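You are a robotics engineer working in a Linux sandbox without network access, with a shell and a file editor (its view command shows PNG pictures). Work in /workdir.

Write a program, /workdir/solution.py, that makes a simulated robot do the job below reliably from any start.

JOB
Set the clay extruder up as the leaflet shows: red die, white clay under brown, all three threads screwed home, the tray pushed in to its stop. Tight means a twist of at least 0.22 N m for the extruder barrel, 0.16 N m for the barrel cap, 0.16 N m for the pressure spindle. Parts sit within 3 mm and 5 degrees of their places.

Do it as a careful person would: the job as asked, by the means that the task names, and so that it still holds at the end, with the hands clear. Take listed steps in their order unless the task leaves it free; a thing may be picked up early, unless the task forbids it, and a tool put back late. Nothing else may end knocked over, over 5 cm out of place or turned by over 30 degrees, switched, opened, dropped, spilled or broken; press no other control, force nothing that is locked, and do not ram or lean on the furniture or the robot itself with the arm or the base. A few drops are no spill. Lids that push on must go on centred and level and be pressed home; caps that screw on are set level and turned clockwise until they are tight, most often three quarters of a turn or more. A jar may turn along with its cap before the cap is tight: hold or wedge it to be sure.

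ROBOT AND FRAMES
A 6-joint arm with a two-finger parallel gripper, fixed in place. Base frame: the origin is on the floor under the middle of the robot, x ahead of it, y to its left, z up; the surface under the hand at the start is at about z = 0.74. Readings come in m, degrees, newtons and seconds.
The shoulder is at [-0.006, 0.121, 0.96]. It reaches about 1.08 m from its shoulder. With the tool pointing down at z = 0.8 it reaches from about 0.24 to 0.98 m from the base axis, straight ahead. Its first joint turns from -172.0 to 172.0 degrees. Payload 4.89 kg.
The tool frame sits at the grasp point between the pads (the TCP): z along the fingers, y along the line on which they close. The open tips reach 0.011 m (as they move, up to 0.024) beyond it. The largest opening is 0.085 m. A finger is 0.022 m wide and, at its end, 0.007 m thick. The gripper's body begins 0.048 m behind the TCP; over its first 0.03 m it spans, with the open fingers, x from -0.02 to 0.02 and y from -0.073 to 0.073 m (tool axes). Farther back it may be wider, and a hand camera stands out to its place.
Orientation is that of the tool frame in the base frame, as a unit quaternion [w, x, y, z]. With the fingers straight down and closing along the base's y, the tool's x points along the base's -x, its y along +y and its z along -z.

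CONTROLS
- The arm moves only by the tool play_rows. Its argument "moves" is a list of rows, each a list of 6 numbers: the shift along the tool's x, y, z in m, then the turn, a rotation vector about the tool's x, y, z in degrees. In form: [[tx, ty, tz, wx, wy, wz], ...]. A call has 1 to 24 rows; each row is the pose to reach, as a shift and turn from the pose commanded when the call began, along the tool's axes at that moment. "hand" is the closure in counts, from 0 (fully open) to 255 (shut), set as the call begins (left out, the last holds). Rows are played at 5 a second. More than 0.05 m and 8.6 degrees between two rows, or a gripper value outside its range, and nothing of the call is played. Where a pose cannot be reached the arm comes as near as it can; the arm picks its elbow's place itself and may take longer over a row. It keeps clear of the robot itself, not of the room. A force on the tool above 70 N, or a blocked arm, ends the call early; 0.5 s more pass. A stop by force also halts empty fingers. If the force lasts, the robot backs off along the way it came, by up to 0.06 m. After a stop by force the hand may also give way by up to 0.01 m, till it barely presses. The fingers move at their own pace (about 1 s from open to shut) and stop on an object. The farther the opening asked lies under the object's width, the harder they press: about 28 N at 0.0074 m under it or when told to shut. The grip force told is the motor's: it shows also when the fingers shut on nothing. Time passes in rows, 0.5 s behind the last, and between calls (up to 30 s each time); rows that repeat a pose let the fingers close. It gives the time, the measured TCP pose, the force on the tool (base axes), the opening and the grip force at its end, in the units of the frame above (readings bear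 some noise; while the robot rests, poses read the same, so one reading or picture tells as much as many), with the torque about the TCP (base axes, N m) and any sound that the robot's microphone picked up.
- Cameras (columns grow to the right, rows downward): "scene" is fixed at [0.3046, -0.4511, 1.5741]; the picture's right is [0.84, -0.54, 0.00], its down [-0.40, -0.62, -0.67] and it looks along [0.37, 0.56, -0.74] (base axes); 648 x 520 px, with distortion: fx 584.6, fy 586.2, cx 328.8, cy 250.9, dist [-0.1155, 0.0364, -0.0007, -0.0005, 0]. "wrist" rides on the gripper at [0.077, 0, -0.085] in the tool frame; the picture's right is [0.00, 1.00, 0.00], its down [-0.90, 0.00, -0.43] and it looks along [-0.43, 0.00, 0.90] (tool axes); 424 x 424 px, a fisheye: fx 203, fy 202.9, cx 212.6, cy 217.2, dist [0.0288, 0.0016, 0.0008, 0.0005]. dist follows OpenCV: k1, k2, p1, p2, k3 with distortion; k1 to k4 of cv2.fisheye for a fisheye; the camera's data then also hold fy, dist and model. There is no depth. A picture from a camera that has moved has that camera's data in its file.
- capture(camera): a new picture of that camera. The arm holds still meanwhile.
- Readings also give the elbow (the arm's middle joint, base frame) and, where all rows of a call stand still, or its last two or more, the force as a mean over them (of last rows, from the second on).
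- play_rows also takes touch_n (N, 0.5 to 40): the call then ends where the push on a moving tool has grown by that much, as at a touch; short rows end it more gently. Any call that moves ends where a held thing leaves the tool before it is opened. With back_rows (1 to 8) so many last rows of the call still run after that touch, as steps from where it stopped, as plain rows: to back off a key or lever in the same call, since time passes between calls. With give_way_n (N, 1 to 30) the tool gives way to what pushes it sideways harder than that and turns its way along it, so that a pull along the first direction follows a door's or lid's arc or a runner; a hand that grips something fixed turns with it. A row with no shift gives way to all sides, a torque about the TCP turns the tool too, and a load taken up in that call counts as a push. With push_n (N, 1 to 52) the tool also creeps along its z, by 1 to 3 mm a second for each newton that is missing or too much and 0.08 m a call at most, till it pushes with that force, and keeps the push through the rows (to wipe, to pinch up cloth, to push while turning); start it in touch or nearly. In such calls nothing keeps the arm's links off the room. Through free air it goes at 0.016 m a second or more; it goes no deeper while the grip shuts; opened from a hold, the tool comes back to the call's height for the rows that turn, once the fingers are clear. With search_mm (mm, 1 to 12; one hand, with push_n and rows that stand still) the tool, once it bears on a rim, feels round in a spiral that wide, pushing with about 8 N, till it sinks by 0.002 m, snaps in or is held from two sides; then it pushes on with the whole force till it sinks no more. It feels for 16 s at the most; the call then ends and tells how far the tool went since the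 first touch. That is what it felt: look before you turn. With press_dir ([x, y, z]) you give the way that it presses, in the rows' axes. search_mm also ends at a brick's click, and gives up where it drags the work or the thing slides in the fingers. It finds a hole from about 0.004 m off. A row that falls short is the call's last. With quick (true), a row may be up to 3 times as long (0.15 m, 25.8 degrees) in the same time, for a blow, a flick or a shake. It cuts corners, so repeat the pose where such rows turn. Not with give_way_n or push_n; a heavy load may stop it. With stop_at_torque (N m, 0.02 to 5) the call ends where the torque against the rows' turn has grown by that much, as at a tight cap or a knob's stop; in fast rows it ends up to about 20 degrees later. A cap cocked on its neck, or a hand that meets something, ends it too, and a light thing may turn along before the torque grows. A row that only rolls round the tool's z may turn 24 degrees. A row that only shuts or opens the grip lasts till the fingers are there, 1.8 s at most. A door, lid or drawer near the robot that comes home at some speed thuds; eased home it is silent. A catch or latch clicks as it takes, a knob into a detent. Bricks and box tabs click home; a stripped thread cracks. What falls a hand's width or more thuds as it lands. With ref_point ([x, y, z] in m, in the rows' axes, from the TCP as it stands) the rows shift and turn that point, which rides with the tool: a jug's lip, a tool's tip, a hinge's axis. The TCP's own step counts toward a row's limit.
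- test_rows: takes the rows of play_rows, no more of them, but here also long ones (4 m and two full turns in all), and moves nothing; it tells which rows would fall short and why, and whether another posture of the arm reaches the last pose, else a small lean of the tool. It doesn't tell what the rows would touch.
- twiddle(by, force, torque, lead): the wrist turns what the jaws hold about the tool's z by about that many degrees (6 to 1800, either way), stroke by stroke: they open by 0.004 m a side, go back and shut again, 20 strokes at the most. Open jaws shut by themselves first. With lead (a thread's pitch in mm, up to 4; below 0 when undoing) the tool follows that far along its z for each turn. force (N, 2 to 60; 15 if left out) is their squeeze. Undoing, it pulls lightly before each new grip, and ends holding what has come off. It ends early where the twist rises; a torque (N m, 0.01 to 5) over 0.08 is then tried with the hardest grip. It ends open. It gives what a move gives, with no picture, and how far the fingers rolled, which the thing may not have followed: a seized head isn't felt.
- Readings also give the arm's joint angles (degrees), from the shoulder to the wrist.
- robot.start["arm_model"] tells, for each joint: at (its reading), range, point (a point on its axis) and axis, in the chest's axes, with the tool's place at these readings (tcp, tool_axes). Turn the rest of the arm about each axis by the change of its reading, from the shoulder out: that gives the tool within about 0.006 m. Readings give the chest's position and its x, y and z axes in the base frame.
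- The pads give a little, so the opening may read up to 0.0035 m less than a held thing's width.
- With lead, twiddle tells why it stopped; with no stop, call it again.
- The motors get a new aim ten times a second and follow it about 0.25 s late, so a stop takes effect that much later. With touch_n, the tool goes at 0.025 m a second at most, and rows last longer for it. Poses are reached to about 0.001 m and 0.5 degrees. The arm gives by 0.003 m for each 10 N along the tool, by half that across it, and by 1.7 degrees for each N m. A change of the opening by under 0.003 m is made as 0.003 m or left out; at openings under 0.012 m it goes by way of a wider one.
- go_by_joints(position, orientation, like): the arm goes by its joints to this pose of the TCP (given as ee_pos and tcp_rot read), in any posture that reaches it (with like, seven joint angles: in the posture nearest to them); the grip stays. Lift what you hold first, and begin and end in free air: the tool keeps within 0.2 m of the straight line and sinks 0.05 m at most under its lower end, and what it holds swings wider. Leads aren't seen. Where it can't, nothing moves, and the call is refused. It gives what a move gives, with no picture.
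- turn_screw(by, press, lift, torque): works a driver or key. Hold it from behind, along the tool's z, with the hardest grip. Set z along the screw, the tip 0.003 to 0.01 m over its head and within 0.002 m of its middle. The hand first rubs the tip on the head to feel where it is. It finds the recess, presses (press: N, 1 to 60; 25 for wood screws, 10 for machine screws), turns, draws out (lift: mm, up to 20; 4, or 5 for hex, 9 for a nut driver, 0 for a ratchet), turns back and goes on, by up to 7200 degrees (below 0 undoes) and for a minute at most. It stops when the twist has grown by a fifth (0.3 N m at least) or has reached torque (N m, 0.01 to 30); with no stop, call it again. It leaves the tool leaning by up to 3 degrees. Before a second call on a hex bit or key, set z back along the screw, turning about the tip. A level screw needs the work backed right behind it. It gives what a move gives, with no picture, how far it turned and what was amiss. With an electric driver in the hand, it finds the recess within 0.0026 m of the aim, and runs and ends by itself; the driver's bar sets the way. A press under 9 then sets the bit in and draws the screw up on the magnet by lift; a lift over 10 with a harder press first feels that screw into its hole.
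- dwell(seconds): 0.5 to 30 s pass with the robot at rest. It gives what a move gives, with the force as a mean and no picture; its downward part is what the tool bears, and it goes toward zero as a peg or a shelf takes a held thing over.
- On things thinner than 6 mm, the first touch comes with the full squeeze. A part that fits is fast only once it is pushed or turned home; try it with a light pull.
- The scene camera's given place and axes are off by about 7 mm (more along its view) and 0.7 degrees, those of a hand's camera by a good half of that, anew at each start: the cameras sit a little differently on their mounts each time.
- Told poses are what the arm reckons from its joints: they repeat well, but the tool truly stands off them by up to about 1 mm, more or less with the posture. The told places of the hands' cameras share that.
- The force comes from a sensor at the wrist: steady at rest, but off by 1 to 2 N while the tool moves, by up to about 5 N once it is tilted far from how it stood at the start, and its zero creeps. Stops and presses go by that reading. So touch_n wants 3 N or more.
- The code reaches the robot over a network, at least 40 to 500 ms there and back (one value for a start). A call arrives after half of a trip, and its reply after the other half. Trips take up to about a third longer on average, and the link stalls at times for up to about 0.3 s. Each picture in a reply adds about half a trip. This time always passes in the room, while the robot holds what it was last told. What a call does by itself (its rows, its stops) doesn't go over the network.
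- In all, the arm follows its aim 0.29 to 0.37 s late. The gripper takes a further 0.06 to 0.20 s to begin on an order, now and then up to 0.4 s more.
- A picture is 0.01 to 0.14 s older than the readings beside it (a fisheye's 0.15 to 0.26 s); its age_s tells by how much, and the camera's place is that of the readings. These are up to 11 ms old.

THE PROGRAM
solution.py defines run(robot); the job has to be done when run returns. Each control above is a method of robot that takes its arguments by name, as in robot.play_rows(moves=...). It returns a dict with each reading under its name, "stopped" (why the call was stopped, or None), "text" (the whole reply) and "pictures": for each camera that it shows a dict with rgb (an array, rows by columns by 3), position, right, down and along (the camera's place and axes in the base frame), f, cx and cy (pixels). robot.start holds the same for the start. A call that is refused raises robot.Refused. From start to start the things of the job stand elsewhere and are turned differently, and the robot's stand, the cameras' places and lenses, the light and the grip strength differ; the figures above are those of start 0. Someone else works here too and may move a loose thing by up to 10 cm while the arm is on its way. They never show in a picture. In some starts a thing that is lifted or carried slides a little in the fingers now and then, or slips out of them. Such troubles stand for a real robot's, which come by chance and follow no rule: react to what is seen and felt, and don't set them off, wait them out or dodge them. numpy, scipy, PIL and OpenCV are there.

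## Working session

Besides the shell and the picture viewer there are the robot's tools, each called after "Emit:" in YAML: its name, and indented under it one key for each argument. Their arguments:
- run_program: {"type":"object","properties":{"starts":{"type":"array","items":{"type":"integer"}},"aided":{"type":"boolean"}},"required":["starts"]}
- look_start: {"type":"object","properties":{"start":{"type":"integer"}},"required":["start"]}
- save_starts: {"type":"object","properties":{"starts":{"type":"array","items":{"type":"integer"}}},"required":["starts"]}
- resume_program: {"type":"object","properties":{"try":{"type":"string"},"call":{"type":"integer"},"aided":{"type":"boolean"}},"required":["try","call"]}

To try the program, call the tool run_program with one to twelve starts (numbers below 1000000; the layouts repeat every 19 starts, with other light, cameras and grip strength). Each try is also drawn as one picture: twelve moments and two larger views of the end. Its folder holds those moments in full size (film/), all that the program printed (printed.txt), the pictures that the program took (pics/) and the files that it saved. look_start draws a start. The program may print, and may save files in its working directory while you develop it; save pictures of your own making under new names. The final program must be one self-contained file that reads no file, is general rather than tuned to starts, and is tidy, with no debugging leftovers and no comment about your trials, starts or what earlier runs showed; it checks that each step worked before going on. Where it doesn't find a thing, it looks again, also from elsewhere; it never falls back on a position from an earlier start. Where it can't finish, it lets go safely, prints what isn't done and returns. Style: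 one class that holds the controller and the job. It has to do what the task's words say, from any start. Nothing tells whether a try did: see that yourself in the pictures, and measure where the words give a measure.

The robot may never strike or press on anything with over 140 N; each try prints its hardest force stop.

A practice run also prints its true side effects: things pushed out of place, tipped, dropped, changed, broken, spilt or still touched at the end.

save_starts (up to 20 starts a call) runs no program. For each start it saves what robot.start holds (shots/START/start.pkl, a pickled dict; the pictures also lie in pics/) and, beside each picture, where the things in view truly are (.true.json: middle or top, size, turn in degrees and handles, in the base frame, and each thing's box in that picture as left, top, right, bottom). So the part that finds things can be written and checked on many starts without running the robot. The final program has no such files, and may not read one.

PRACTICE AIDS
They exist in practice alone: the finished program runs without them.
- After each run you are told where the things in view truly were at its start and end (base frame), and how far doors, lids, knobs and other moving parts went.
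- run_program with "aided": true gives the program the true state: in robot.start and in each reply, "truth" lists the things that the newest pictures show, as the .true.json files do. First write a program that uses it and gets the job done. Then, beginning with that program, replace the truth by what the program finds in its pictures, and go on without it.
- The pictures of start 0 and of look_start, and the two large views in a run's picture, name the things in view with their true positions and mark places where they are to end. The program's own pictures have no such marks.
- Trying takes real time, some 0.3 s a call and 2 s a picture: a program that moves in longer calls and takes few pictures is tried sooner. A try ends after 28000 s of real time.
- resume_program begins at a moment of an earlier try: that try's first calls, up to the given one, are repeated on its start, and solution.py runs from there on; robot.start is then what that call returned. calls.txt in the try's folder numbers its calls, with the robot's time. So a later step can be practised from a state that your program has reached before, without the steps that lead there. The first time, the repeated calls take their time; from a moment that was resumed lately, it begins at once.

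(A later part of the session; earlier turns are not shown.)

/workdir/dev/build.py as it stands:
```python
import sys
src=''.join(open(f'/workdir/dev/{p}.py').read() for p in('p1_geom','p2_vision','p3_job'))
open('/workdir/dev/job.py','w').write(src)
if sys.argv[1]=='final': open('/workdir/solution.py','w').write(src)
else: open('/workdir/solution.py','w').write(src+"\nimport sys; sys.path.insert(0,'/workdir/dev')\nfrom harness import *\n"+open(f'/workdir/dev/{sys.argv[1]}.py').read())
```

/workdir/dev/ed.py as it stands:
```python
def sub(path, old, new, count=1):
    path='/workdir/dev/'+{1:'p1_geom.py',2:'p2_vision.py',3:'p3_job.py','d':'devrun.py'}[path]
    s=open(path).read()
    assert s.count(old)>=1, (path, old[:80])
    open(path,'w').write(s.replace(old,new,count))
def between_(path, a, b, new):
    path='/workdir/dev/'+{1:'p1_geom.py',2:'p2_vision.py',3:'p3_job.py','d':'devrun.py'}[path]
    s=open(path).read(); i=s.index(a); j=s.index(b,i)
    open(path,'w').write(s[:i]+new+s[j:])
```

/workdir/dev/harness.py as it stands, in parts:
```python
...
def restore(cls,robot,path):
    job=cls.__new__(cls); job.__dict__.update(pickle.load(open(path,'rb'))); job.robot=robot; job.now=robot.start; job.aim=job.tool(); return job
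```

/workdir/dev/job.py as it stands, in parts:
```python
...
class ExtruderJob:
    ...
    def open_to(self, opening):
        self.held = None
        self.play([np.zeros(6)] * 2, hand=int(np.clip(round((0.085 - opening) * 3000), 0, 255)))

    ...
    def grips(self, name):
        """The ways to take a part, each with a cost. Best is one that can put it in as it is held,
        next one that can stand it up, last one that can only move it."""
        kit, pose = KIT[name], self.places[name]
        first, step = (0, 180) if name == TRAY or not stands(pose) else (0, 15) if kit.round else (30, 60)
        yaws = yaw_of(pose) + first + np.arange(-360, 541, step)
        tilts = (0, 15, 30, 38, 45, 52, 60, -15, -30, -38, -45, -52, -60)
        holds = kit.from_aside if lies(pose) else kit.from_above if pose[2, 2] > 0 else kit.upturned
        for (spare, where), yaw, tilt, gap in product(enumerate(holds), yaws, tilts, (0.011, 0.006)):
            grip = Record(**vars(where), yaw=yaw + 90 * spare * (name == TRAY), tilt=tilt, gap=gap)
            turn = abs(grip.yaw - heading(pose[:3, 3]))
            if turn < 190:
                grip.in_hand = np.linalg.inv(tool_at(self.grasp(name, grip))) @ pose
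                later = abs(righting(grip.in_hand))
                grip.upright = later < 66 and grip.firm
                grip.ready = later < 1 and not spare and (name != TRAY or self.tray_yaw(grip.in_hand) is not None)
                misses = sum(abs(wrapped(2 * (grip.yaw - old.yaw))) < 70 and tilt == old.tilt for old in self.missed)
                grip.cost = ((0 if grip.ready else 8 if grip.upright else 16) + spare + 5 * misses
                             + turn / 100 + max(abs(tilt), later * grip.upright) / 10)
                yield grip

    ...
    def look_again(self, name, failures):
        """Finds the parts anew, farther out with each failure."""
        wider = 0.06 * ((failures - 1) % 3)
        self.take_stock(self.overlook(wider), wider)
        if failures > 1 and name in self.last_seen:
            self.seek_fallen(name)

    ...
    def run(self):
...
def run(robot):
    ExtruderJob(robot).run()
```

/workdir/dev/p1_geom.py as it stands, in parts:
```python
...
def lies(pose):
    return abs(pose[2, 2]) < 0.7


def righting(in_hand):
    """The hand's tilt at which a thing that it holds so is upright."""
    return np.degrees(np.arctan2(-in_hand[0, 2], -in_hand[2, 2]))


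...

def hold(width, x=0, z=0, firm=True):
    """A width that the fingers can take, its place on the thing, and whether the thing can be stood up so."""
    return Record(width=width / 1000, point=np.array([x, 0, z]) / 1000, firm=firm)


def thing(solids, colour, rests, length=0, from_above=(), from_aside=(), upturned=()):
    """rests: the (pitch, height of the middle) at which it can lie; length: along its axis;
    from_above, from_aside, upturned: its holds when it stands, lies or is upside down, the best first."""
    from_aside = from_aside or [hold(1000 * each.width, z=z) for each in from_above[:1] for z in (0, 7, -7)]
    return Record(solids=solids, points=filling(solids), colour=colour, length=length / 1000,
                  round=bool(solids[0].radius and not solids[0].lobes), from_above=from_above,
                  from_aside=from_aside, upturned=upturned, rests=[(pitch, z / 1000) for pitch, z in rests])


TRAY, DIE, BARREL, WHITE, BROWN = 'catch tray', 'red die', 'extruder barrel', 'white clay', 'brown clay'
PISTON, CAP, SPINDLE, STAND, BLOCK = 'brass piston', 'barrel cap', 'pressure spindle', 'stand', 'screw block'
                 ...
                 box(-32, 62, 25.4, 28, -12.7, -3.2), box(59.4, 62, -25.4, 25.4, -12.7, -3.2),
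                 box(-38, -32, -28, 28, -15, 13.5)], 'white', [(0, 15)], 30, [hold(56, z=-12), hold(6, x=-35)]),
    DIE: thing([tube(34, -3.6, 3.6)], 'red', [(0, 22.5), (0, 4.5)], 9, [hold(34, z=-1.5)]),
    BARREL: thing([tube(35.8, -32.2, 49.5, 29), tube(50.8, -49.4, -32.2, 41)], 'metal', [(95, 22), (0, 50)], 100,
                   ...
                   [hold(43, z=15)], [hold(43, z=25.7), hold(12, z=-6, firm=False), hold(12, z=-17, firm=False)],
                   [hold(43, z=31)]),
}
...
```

Emit:
run_program:
  starts: [136,137,138,139,140,141]
  aided: true

```text
start 136: the program ran to its end; ended at 1138 s after 374 calls; force stops 0; side effects: extruder barrel on the floor; picture: runs/045_start136/film.png
truly, at the start (base frame, m): star die middle [0.778, 0.186, 0.762], turned -100.0 degrees; white clay roll middle [0.809, 0.087, 0.754], turned -47.0 degrees; brown clay roll middle [0.704, -0.165, 0.754], turned -170.0 degrees; brass piston middle [0.674, -0.214, 0.748], turned -137.0 degrees; catch tray middle [0.552, 0.15, 0.755], turned 63.0 degrees; extruder barrel middle [0.816, 0.002, 0.762], turned -147.0 degrees; barrel cap middle [0.555, -0.037, 0.75], turned -14.0 degrees; pressure spindle middle [0.775, -0.335, 0.761], turned 87.0 degrees; square die middle [0.716, 0.198, 0.762], turned -100.0 degrees; roof beam middle [0.682, 0.377, 0.759], turned 0.0 degrees; die board middle [0.778, 0.186, 0.749], turned -100.0 degrees; roof beam middle [0.682, 0.415, 0.759], turned 0.0 degrees; ribbed drying board middle [0.682, 0.415, 0.747], turned -90.0 degrees; roof beam middle [0.682, 0.453, 0.759], turned 0.0 degrees; coil die middle [0.841, 0.175, 0.762], turned -100.0 degrees
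truly, at the end (base frame, m): star die middle [0.715, -0.025, 0.813], turned -113.0 degrees; white clay roll middle [0.809, 0.087, 0.754], turned -47.0 degrees; brown clay roll middle [0.704, -0.165, 0.754], turned -170.0 degrees; brass piston middle [0.674, -0.214, 0.748], turned -137.0 degrees; catch tray middle [0.704, -0.025, 0.76], turned -90.0 degrees; barrel cap middle [0.554, -0.144, 0.75], turned -12.0 degrees; pressure spindle middle [0.775, -0.335, 0.761], turned 87.0 degrees; roof beam middle [0.682, 0.415, 0.759], turned 0.0 degrees; roof beam middle [0.682, 0.453, 0.759], turned 0.0 degrees; roof beam middle [0.682, 0.377, 0.759], turned 0.0 degrees; ribbed drying board middle [0.682, 0.415, 0.747], turned -90.0 degrees; flat roof middle [0.805, 0.415, 0.75], turned -90.0 degrees; clay cactus middle [0.885, 0.42, 0.774], turned -90.0 degrees; dome oven middle [0.835, 0.535, 0.76], turned -90.0 degrees; clay yard plinth middle [0.695, 0.62, 0.747], turned -90.0 degrees; chimney pot middle [0.83, 0.62, 0.753], turned -90.0 degrees
Trouble with the catch tray: let fall on purpose
Trouble with the red die: let fall on purpose
Trouble with the extruder barrel: let fall on purpose
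Trouble with the extruder barrel: the extruder barrel is not in sight
Trouble with the extruder barrel: the extruder barrel is not in sight
Trouble with the extruder barrel: no room to take the extruder barrel
Trouble with the extruder barrel: the extruder barrel is not in sight
Trouble with the extruder barrel: the extruder barrel is not in sight
Trouble with the extruder barrel: the extruder barrel is not in sight
Trouble with the extruder barrel: the extruder barrel is not in sight
Trouble with the extruder barrel: the extruder barrel is not in sight
Not done: extruder barrel, white clay, brown clay, brass piston, barrel cap, pressure spindle, last check

start 137: the program ran to its end; ended at 1666 s after 543 calls; force stops 0; side effects: none; picture: runs/045_start137/film.png
truly, at the start (base frame, m): star die middle [0.773, 0.24, 0.762], turned -94.0 degrees; white clay roll middle [0.784, 0.147, 0.754], turned 118.0 degrees; brown clay roll middle [0.82, -0.016, 0.754], turned -130.0 degrees; brass piston middle [0.446, -0.014, 0.748], turned -41.0 degrees; catch tray middle [0.499, 0.083, 0.755], turned 14.0 degrees; extruder barrel middle [0.735, 0.372, 0.762], turned -124.0 degrees; barrel cap middle [0.695, -0.201, 0.75], turned -130.0 degrees; pressure spindle middle [0.65, -0.053, 0.761], turned 38.0 degrees
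truly, at the end (base frame, m): catch tray middle [0.654, 0.075, 0.76], turned -90.0 degrees; extruder barrel middle [0.665, 0.075, 0.853], turned -111.0 degrees; barrel cap middle [0.665, 0.075, 0.901], turned 22.0 degrees; pressure spindle middle [0.665, 0.075, 0.927], turned -168.0 degrees; square die middle [0.709, 0.245, 0.762], turned -94.0 degrees
Trouble with the catch tray: let fall on purpose
Trouble with the red die: let fall on purpose
Trouble with the extruder barrel: let fall on purpose
Trouble with the extruder barrel: the extruder barrel slipped out of the fingers
Trouble with the white clay: let fall on purpose
Trouble with the brown clay: let fall on purpose
Trouble with the brass piston: let fall on purpose
Trouble with the barrel cap: let fall on purpose
Trouble with the barrel cap: the barrel cap slipped out of the fingers
Trouble with the pressure spindle: let fall on purpose
The extruder is set up.

start 138: the program ran to its end; ended at 1237 s after 438 calls; force stops 0; side effects: none; picture: runs/045_start138/film.png
truly, at the start (base frame, m): star die middle [0.688, 0.122, 0.762], turned -85.0 degrees; white clay roll middle [0.758, -0.011, 0.754], turned 69.0 degrees; brown clay roll middle [0.708, -0.028, 0.754], turned -46.0 degrees; brass piston middle [0.693, -0.146, 0.748], turned -60.0 degrees; catch tray middle [0.443, 0.026, 0.755], turned -127.0 degrees; extruder barrel middle [0.764, 0.222, 0.762], turned 4.0 degrees; barrel cap middle [0.75, -0.339, 0.75], turned -130.0 degrees; pressure spindle middle [0.599, -0.163, 0.761], turned -45.0 degrees; square die middle [0.625, 0.116, 0.762], turned -85.0 degrees; die board middle [0.688, 0.122, 0.749], turned -85.0 degrees; coil die middle [0.752, 0.128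, 0.762], turned -85.0 degrees; roof beam middle [0.582, 0.327, 0.759], turned 0.0 degrees; roof beam middle [0.582, 0.365, 0.759], turned 0.0 degrees; ribbed drying board middle [0.582, 0.365, 0.747], turned -90.0 degrees
truly, at the end (base frame, m): catch tray middle [0.604, -0.075, 0.76], turned -90.0 degrees; extruder barrel middle [0.615, -0.075, 0.853], turned -51.0 degrees; barrel cap middle [0.615, -0.075, 0.901], turned 14.0 degrees; pressure spindle middle [0.615, -0.075, 0.927], turned -10.0 degrees; square die middle [0.625, 0.116, 0.762], turned -85.0 degrees; die board middle [0.688, 0.122, 0.749], turned -85.0 degrees
Trouble with the catch tray: let fall on purpose
Trouble with the red die: let fall on purpose
Trouble with the extruder barrel: let fall on purpose
Trouble with the white clay: let fall on purpose
Trouble with the brown clay: let fall on purpose
Trouble with the brass piston: let fall on purpose
Trouble with the barrel cap: let fall on purpose
Trouble with the pressure spindle: let fall on purpose
The extruder is set up.

start 139: the program ran to its end; ended at 1245 s after 441 calls; force stops 0; side effects: none; picture: runs/045_start139/film.png
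truly, at the start (base frame, m): star die middle [0.732, 0.235, 0.762], turned -95.0 degrees; white clay roll middle [0.607, -0.147, 0.754], turned -105.0 degrees; brown clay roll middle [0.499, 0.055, 0.754], turned -125.0 degrees; brass piston middle [0.723, -0.014, 0.748], turned 45.0 degrees; catch tray middle [0.558, 0.313, 0.755], turned 115.0 degrees; extruder barrel middle [0.828, 0.397, 0.762], turned 156.0 degrees; barrel cap middle [0.8, 0.098, 0.75], turned 175.0 degrees; pressure spindle middle [0.583, 0.118, 0.766], turned 133.0 degrees
truly, at the end (base frame, m): catch tray middle [0.654, 0.075, 0.76], turned -90.0 degrees; extruder barrel middle [0.665, 0.075, 0.853], turned 50.0 degrees; barrel cap middle [0.665, 0.075, 0.901], turned 177.0 degrees; pressure spindle middle [0.665, 0.075, 0.927], turned -111.0 degrees; square die middle [0.668, 0.241, 0.762], turned -95.0 degrees; die board middle [0.732, 0.235, 0.749], turned -95.0 degrees
Trouble with the catch tray: let fall on purpose
Trouble with the red die: let fall on purpose
Trouble with the extruder barrel: let fall on purpose
Trouble with the white clay: let fall on purpose
Trouble with the brass piston: let fall on purpose
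Trouble with the barrel cap: let fall on purpose
Trouble with the pressure spindle: let fall on purpose
The extruder is set up.

start 140: the program ran to its end; ended at 1987 s after 563 calls; force stops 0; side effects: none; picture: runs/045_start140/film.png
truly, at the start (base frame, m): star die middle [0.574, 0.119, 0.762], turned -95.0 degrees; white clay roll middle [0.419, -0.077, 0.754], turned -22.0 degrees; brown clay roll middle [0.77, -0.13, 0.754], turned -84.0 degrees; brass piston middle [0.655, -0.178, 0.748], turned -130.0 degrees; catch tray middle [0.755, 0.191, 0.755], turned -136.0 degrees; extruder barrel middle [0.746, -0.008, 0.762], turned 32.0 degrees; barrel cap middle [0.629, -0.294, 0.75], turned 96.0 degrees; pressure spindle middle [0.493, -0.031, 0.755], turned 28.0 degrees
truly, at the end (base frame, m): catch tray middle [0.604, -0.076, 0.76], turned -90.0 degrees; extruder barrel middle [0.615, -0.075, 0.853], turned 39.0 degrees; barrel cap middle [0.615, -0.075, 0.901], turned -115.0 degrees; pressure spindle middle [0.822, -0.239, 0.774], turned 123.0 degrees; screw block middle [0.76, -0.245, 0.758], turned -90.0 degrees; extruder leaflet middle [0.938, -0.056, 0.873], turned -89.0 degrees
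Trouble with the catch tray: let fall on purpose
Trouble with the catch tray: let fall on purpose
Trouble with the red die: let fall on purpose
Trouble with the extruder barrel: let fall on purpose
Trouble with the white clay: let fall on purpose
Trouble with the brown clay: let fall on purpose
Trouble with the barrel cap: let fall on purpose
Trouble with the pressure spindle: no room to take the pressure spindle
Trouble with the pressure spindle: no room to take the pressure spindle
Trouble with the pressure spindle: no room to take the pressure spindle
Trouble with the pressure spindle: no room to take the pressure spindle
Trouble with the pressure spindle: no room to take the pressure spindle
Trouble with the pressure spindle: no room to take the pressure spindle
Trouble with the pressure spindle: no room to take the pressure spindle
Trouble with the pressure spindle: no room to take the pressure spindle
Trouble with the pressure spindle: no room to take the pressure spindle
Not done: pressure spindle, last check

start 141: the program ran to its end; ended at 1292 s after 509 calls; force stops 0; side effects: none; picture: runs/045_start141/film.png
truly, at the start (base frame, m): star die middle [0.587, 0.213, 0.762], turned -111.0 degrees; white clay roll middle [0.644, -0.191, 0.754], turned -111.0 degrees; brown clay roll middle [0.637, -0.103, 0.754], turned -108.0 degrees; brass piston middle [0.524, -0.044, 0.748], turned 128.0 degrees; catch tray middle [0.781, -0.003, 0.755], turned 14.0 degrees; extruder barrel middle [0.756, 0.295, 0.762], turned -139.0 degrees; barrel cap middle [0.725, -0.289, 0.75], turned -113.0 degrees; pressure spindle middle [0.598, -0.269, 0.761], turned 60.0 degrees; coil die middle [0.647, 0.191, 0.762], turned -111.0 degrees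; screw block middle [0.81, -0.145, 0.758], turned -90.0 degrees; die board middle [0.587, 0.213, 0.749], turned -111.0 degrees; square die middle [0.528, 0.236, 0.762], turned -111.0 degrees; extruder leaflet middle [0.97, -0.044, 0.873], turned -92.0 degrees
truly, at the end (base frame, m): brass piston middle [0.61, -0.026, 0.759], turned 179.0 degrees; catch tray middle [0.654, 0.025, 0.76], turned -90.0 degrees; extruder barrel middle [0.665, 0.025, 0.853], turned 162.0 degrees; barrel cap middle [0.725, -0.289, 0.75], turned -113.0 degrees; pressure spindle middle [0.598, -0.269, 0.761], turned 60.0 degrees; screw block middle [0.81, -0.145, 0.758], turned -90.0 degrees; coil die middle [0.647, 0.191, 0.762], turned -111.0 degrees; extruder leaflet middle [0.97, -0.044, 0.873], turned -92.0 degrees; die board middle [0.587, 0.213, 0.749], turned -111.0 degrees; square die middle [0.528, 0.236, 0.762], turned -111.0 degrees
Trouble with the catch tray: the catch tray slipped out of the fingers
Trouble with the catch tray: let fall on purpose
Trouble with the extruder barrel: let fall on purpose
Trouble with the white clay: let fall on purpose
Trouble with the brown clay: let fall on purpose
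Trouble with the brass piston: let fall on purpose
Trouble with the brass piston: the brass piston does not show in the barrel
Trouble with the brass piston: the fingers met something on their way to the brass piston
Trouble with the brass piston: no room to take the brass piston
Trouble with the brass piston: no room to take the brass piston
Trouble with the brass piston: no room to take the brass piston
Trouble with the brass piston: no room to take the brass piston
Trouble with the brass piston: no room to take the brass piston
Trouble with the brass piston: no room to take the brass piston
Not done: brass piston, barrel cap, pressure spindle, last check
```

```bash
cd /workdir
grep -h -B1 -A3 'search_mm.*0.0001\]' runs/042_start12[67]/log.txt runs/042_start13[15]/log.txt | grep -E 'touch_n|lowered' | cut -c1-110; echo; grep -A1 'forced drop extruder' runs/045_start136/log.txt | cut -c1-150;  grep -B7 'forced drop extruder' runs/045_start136/log.txt | cut -c1-130; grep -m3 'truly extruder' runs/045_start136/log.txt; echo; grep -m1 -A42 '===== pressure' runs/045_start140/log.txt | grep -v -E 'capture|play [0-9]+  t' | cut -c1-140 | head -14; echo; grep -A400 'forced drop brass' runs/045_start141/log.txt | grep -E 'PRINT|grip|find brass|inbarrel|touch_n' | head -24 | cut -c1-150
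```

```text
153 play 17 {'touch_n': 4} t 411.4 [0.7155, 0.0243, 0.9301] j6 -9.7 F [-0.2, -0.8, -0.7] [0.02, -0.02, 0.01] w
  lowered brass piston off [-0.6 -0.9  0.7]
147 play 17 {'touch_n': 4} t 401.0 [0.665, 0.0746, 0.9298] j6 -5.6 F [-0.9, 0.0, -0.7] [0.09, 0.02, 0.02] w 0.
  lowered brass piston off [-1.1  0.3  1. ]
151 play 18 {'touch_n': 4} t 384.6 [0.6144, -0.0248, 0.9298] j6 -16.5 F [0.0, 0.2, -0.4] [-0.03, 0.0, -0.02] w
  lowered brass piston off [-0.7 -0.7  1. ]
201 play 17 {'touch_n': 4} t 494.3 [0.7156, -0.0244, 0.93] j6 -14.1 F [0.1, -0.1, -0.6] [0.0, 0.04, 0.01] w 0.
  lowered brass piston off [-1.3 -0.4  0.6]

PRINT forced drop extruder barrel [ -0.2  88.2 115.5]
158 play 3 {'hand': 111} t 374.3 [0.6112, 0.1231, 0.867] j6 -30.1 F [-0.3, -0.4, 0.2] [0.07, -0.05, 0.0] w 0.048 0.0 heard: thud
  still 0.63
153 play 2  t 363.5 [0.8113, -0.0007, 0.8172] j6 -42.6 F [-0.5, -0.5, 0.8] [0.09, -0.06, 0.01] w 0.0576 0.0
154 play 3 {'touch_n': 6} t 366.3 [0.8117, -0.0007, 0.7721] j6 -42.6 F [-0.6, 0.0, 0.3] [0.01, -0.08, 0.03] w 0.0576 0.0
155 play 2 {'hand': 192} t 368.1 [0.8118, -0.0008, 0.7724] j6 -42.6 F [-0.4, -0.7, 0.8] [0.05, -0.07, 0.03] w 0.0355 20.0 mean for
156 play 5  t 370.0 [0.8117, -0.0005, 0.822] j6 -42.5 F [-0.5, -0.6, -1.2] [0.09, -0.05, -0.01] w 0.0355 19.6
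-- set down extruder barrel False
157 play 5  t 372.7 [0.7111, 0.0613, 0.8661] j6 -37.1 F [-0.5, -0.7, -0.4] [0.12, -0.05, 0.0] w 0.0355 19.2
PRINT forced drop extruder barrel [ -0.2  88.2 115.5]
PRINT   truly extruder barrel [-387.3  102.1 -717.8] tilt 95 found False 
PRINT   truly extruder barrel [-387.3  102.1 -717.8] tilt 95 found True err [365.8 110.5 909.1] ang 161
PRINT   truly extruder barrel [-387.3  102.1 -717.8] tilt 95 found True err [359.4 411.7 739.8] ang 99

===== pressure spindle
== state pressurespi after call 385
-- take pressure spindle
  grip pressure spindle NONE
  grip pressure spindle NONE
PRINT Trouble with the pressure spindle: no room to take the pressure spindle
386 play 2 {'hand': 3} t 1274.3 [0.6152, -0.0743, 0.9768] j6 12.6 F [-0.2, 0.5, -0.4] [-0.06, -0.03, 0.0] w 0.0842 0.0 mean force: [-0.25, 0
388 play 2 {'hand': 0} t 1277.7 [0.6156, -0.0748, 1.0271] j6 12.6 F [-0.2, -0.3, -0.4] [0.04, -0.03, 0.0] w 0.0842 0.0 mean force: [-0.26, -
-- survey 0.0 stand [ 0.6155 -0.0746  0.7394] 0.07 mount [-0.      0.0002 -0.0006 -0.3626  0.1255 -0.1395] support 0.24
  find screw block True [0.82] [ 145.1 -170.1   18. ] 0 0 err [ 0.9  0.5 -0.6] ang 0
  find pressure spindle True [0.41, 0.01, 0.0, 0.41, 0.02, 0.0, 0.42, 0.41] [ 206.6 -164.7   34. ] -148 180 err [ 0.3 -0.  -0.6] ang 0
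PRINT   truly pressure spindle [ 206.3 -164.7   34.6] tilt 180 found True err [ 0.3 -0.  -0.6] ang 0
===== pressure spindle
== state pressurespi after call 400

PRINT forced drop brass piston [-70.7 -34.3 185.8]
PRINT Trouble with the brass piston: let fall on purpose
  find brass piston False [0.26, 0.25]
  find brass piston False [0.22, 0.23]
PRINT   truly brass piston [-55.2 -51.8  19.6] tilt 90 found False 
  inbarrel brass piston False 0.56 0.3
PRINT Trouble with the brass piston: the brass piston does not show in the barrel
  find brass piston True [0.35, 0.27] [-53.4 -49.8   5.2] 0 0 err [  1.8   2.  -14.5] ang 90
PRINT   truly brass piston [-55.2 -51.8  19.6] tilt 90 found True err [-0.2 -1.1 -3.9] ang 93
  grip brass piston [ 0.  0. -7.] width 0.027 firm 1 yaw 86.2 tilt 38 gap 0.011 upright 0 ready 0 cost 22.7
  find brass piston True [0.71] [-55.3 -51.5  18.5] 88 92 err [-0.   0.3 -1.1] ang 91
364 play 3 {'touch_n': 6} t 873.3 [0.609, -0.0446, 0.7729] j6 -127.8 F [-0.5, -1.8, 2.3] [-0.02, -0.03, -0.06] w 0.0492 0.1 stopped in row 3: the forc
PRINT Trouble with the brass piston: the fingers met something on their way to the brass piston
  find brass piston True [0.65] [-54.8 -51.3  19.4] -269 92 err [ 0.4  0.5 -0.2] ang 88
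PRINT   truly brass piston [-55.2 -51.8  19.6] tilt 90 found True err [ 0.1 -0.7 -4.1] ang 88
  grip brass piston [0. 0. 7.] width 0.027 firm 1 yaw 86.7 tilt 38 gap 0.011 upright 1 ready 0 cost 19.8
  find brass piston True [0.65] [-54.8 -46.4  16.6] -91 85 err [ 0.4  5.4 -3. ] ang 90
  grip brass piston NONE
  grip brass piston NONE
PRINT Trouble with the brass piston: no room to take the brass piston
  find brass piston True [0.65] [-55.3 -51.9  18. ] -87 85 err [-0.1 -0.1 -1.6] ang 94
PRINT   truly brass piston [-55.2 -51.8  19.6] tilt 90 found True err [-0.1 -1.  -3.1] ang 87
  grip brass piston NONE
  grip brass piston NONE
```

```bash
cd /workdir/dev; python3 - <<'E'
from ed import *
sub(1,'''    """The hand's tilt at which a thing that it holds so is upright."""
    return np.degrees(np.arctan2(-in_hand[0, 2], -in_hand[2, 2]))
''','''    """The hand's tilt at which a thing that it holds so is upright. A thing held by its ends just lies."""
    return 90 if abs(in_hand[1, 2]) > 0.7 else np.degrees(np.arctan2(-in_hand[0, 2], -in_hand[2, 2]))
''')
sub(1,'''def hold(width, x=0, z=0, firm=True):
    """A width that the fingers can take, its place on the thing, and whether the thing can be stood up so."""
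    return Record(width=width / 1000, point=np.array([x, 0, z]) / 1000, firm=firm)
''','''def hold(width, x=0, z=0, turn=0, firm=True):
    """A width that the fingers can take, its place and turn on the thing, and whether the thing can be stood up so."""
    return Record(width=width / 1000, point=np.array([x, 0, z]) / 1000, turn=turn, firm=firm)
''')
sub(1,"""    from_aside = from_aside or [hold(1000 * each.width, z=z) for each in from_above[:1] for z in (0, 7, -7)]
""","""    if from_above and not from_aside:
        from_aside = [hold(1000 * from_above[0].width, z=z) for z in (0, 7, -7)] + [hold(length, turn=90, firm=False)]
""")
sub(1,"'white', [(0, 15)], 30, [hold(56, z=-12), hold(6, x=-35)]),","'white', [(0, 15)], 30,\n                [hold(56, z=-12), hold(6, x=-35, turn=90)]),")
sub(1,"[hold(43, z=31)]),","[hold(43, z=31), hold(12, z=-4)]),")
sub(3,"yaw=yaw + 90 * spare * (name == TRAY)","yaw=yaw + where.turn")
E
cd ..; echo "dict(each=1,lag=1,bare=0,rate={})" > dev/stress.txt; awk 'length>120' dev/p1_geom.py; grep -n '== state brasspis' runs/045_start141/log.txt | tail -1; cat > dev/resume.txt <<'E'
s,n=(141,PISTON) if r.start['time']<1273 or r.start['time']>1280 else (140,SPINDLE); j=restore(ExtruderJob,r,f'/workdir/runs/045_start{s}/state_'+{141:'brasspis',140:'pressurespi'}[s]+'.pkl'); j.places.pop(n,None); j.held=None; j.missed=[]; j.handled.discard(n); j.open_to(.085); j.look_again(n,2); j.run()
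E
python3 dev/build.py e6; grep -n -A3 'forced drop brass' runs/045_start141/log.txt | cut -c1-100; sed -n 386p runs/045_start140/calls.txt
```

```text
761:== state brasspis after call 507
469:PRINT forced drop brass piston [-70.7 -34.3 185.8]
470-312 play 3 {'hand': 138} t 769.5 [0.6654, 0.0264, 0.954] j6 -10.5 F [-0.3, -0.8, 0.4] [0.15, -0.
471-313 play 2 {'hand': 219} t 771.2 [0.6653, 0.0262, 0.954] j6 -10.6 F [-0.3, -1.0, 0.7] [0.18, -0.
472-PRINT Trouble with the brass piston: let fall on purpose
386 1274.3 s play_rows
```

Emit:
resume_program:
  try: "045_start140"
  call: 386
  aided: true

```text
start 140: the program ran to its end; ended at 1694 s after 88 calls; force stops 0; side effects: none; picture: runs/046_start140/film.png
truly, at the start (base frame, m): star die middle [0.574, 0.119, 0.762], turned -95.0 degrees; white clay roll middle [0.419, -0.077, 0.754], turned -22.0 degrees; brown clay roll middle [0.77, -0.13, 0.754], turned -84.0 degrees; brass piston middle [0.655, -0.178, 0.748], turned -130.0 degrees; catch tray middle [0.755, 0.191, 0.755], turned -136.0 degrees; extruder barrel middle [0.746, -0.008, 0.762], turned 32.0 degrees; barrel cap middle [0.629, -0.294, 0.75], turned 96.0 degrees; pressure spindle middle [0.493, -0.031, 0.755], turned 28.0 degrees
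truly, at the end (base frame, m): catch tray middle [0.604, -0.076, 0.76], turned -90.0 degrees; extruder barrel middle [0.615, -0.075, 0.853], turned 32.0 degrees; barrel cap middle [0.615, -0.075, 0.901], turned -123.0 degrees; pressure spindle middle [0.615, -0.075, 0.927], turned 52.0 degrees; square die middle [0.51, 0.125, 0.762], turned -95.0 degrees; die board middle [0.574, 0.119, 0.749], turned -95.0 degrees; coil die middle [0.637, 0.114, 0.762], turned -95.0 degrees
The extruder is set up.
```

Emit:
resume_program:
  try: "045_start141"
  call: 366
  aided: true

```text
start 141: the program ran to its end; ended at 1456 s after 207 calls; force stops 0; side effects: none; picture: runs/047_start141/film.png
truly, at the start (base frame, m): star die middle [0.587, 0.213, 0.762], turned -111.0 degrees; white clay roll middle [0.644, -0.191, 0.754], turned -111.0 degrees; brown clay roll middle [0.637, -0.103, 0.754], turned -108.0 degrees; brass piston middle [0.524, -0.044, 0.748], turned 128.0 degrees; catch tray middle [0.781, -0.003, 0.755], turned 14.0 degrees; extruder barrel middle [0.756, 0.295, 0.762], turned -139.0 degrees; barrel cap middle [0.725, -0.289, 0.75], turned -113.0 degrees; pressure spindle middle [0.598, -0.269, 0.761], turned 60.0 degrees; coil die middle [0.647, 0.191, 0.762], turned -111.0 degrees; screw block middle [0.81, -0.145, 0.758], turned -90.0 degrees; die board middle [0.587, 0.213, 0.749], turned -111.0 degrees; square die middle [0.528, 0.236, 0.762], turned -111.0 degrees; extruder leaflet middle [0.97, -0.044, 0.873], turned -92.0 degrees
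truly, at the end (base frame, m): brass piston middle [0.61, -0.026, 0.759], turned 179.0 degrees; catch tray middle [0.654, 0.025, 0.76], turned -90.0 degrees; extruder barrel middle [0.665, 0.025, 0.853], turned 162.0 degrees; barrel cap middle [0.725, -0.289, 0.75], turned -113.0 degrees; pressure spindle middle [0.598, -0.269, 0.761], turned 60.0 degrees; screw block middle [0.81, -0.145, 0.758], turned -90.0 degrees; coil die middle [0.647, 0.191, 0.762], turned -111.0 degrees; extruder leaflet middle [0.97, -0.044, 0.873], turned -92.0 degrees; die board middle [0.587, 0.213, 0.749], turned -111.0 degrees; square die middle [0.528, 0.236, 0.762], turned -111.0 degrees
Trouble with the brass piston: no room to take the brass piston
Trouble with the brass piston: no room to take the brass piston
Trouble with the brass piston: no room to take the brass piston
Trouble with the brass piston: no room to take the brass piston
Trouble with the brass piston: no room to take the brass piston
Trouble with the brass piston: the fingers met something on their way to the brass piston
Trouble with the brass piston: no room to take the brass piston
Trouble with the brass piston: no room to take the brass piston
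Trouble with the brass piston: no room to take the brass piston
Not done: brass piston, barrel cap, pressure spindle, last check
```

```bash
cd /workdir; ls; ls dev; cat dev/resume.txt; cat dev/build.py; wc -l solution.py tmp/solution_final_v1.py
```

```text
data
dev
pics
runs
shots
solution.py
start0
summ.py
tmp
__pycache__
base.py
build.py
data.py
devrun.py
e1.py
e2.py
e3.py
e4.py
e5.py
e6.py
ed.py
explib.py
fit.py
harness.py
job.py
lg.sh
lg2.sh
lg3.sh
p1_geom.py
p2_vision.py
p3_job.py
p3_job_v1.py
resume.txt
st.sh
stress.txt
sum.py
t1.py
t10.py
t11.py
t12.py
t13.py
t14.py
t15.py
t16.py
t17.py
t18.py
t19.py
t2.py
t20.py
t21.py
t22.py
t23.py
t24.py
t25.py
t26.py
t27.py
t28.py
t29.py
t3.py
t30.py
t31.py
t32.py
t33.py
t34.py
t35.py
t36.py
t37.py
t38.py
t4.py
t5.py
t6.py
t7.py
t8.py
t9.py
s,n=(141,PISTON) if r.start['time']<1273 or r.start['time']>1280 else (140,SPINDLE); j=restore(ExtruderJob,r,f'/workdir/runs/045_start{s}/state_'+{141:'brasspis',140:'pressurespi'}[s]+'.pkl'); j.places.pop(n,None); j.held=None; j.missed=[]; j.handled.discard(n); j.open_to(.085); j.look_again(n,2); j.run()
import sys
src=''.join(open(f'/workdir/dev/{p}.py').read() for p in('p1_geom','p2_vision','p3_job'))
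open('/workdir/dev/job.py','w').write(src)
if sys.argv[1]=='final': open('/workdir/solution.py','w').write(src)
else: open('/workdir/solution.py','w').write(src+"\nimport sys; sys.path.insert(0,'/workdir/dev')\nfrom harness import *\n"+open(f'/workdir/dev/{sys.argv[1]}.py').read())
  1315 solution.py
  1271 tmp/solution_final_v1.py
  2586 total
```

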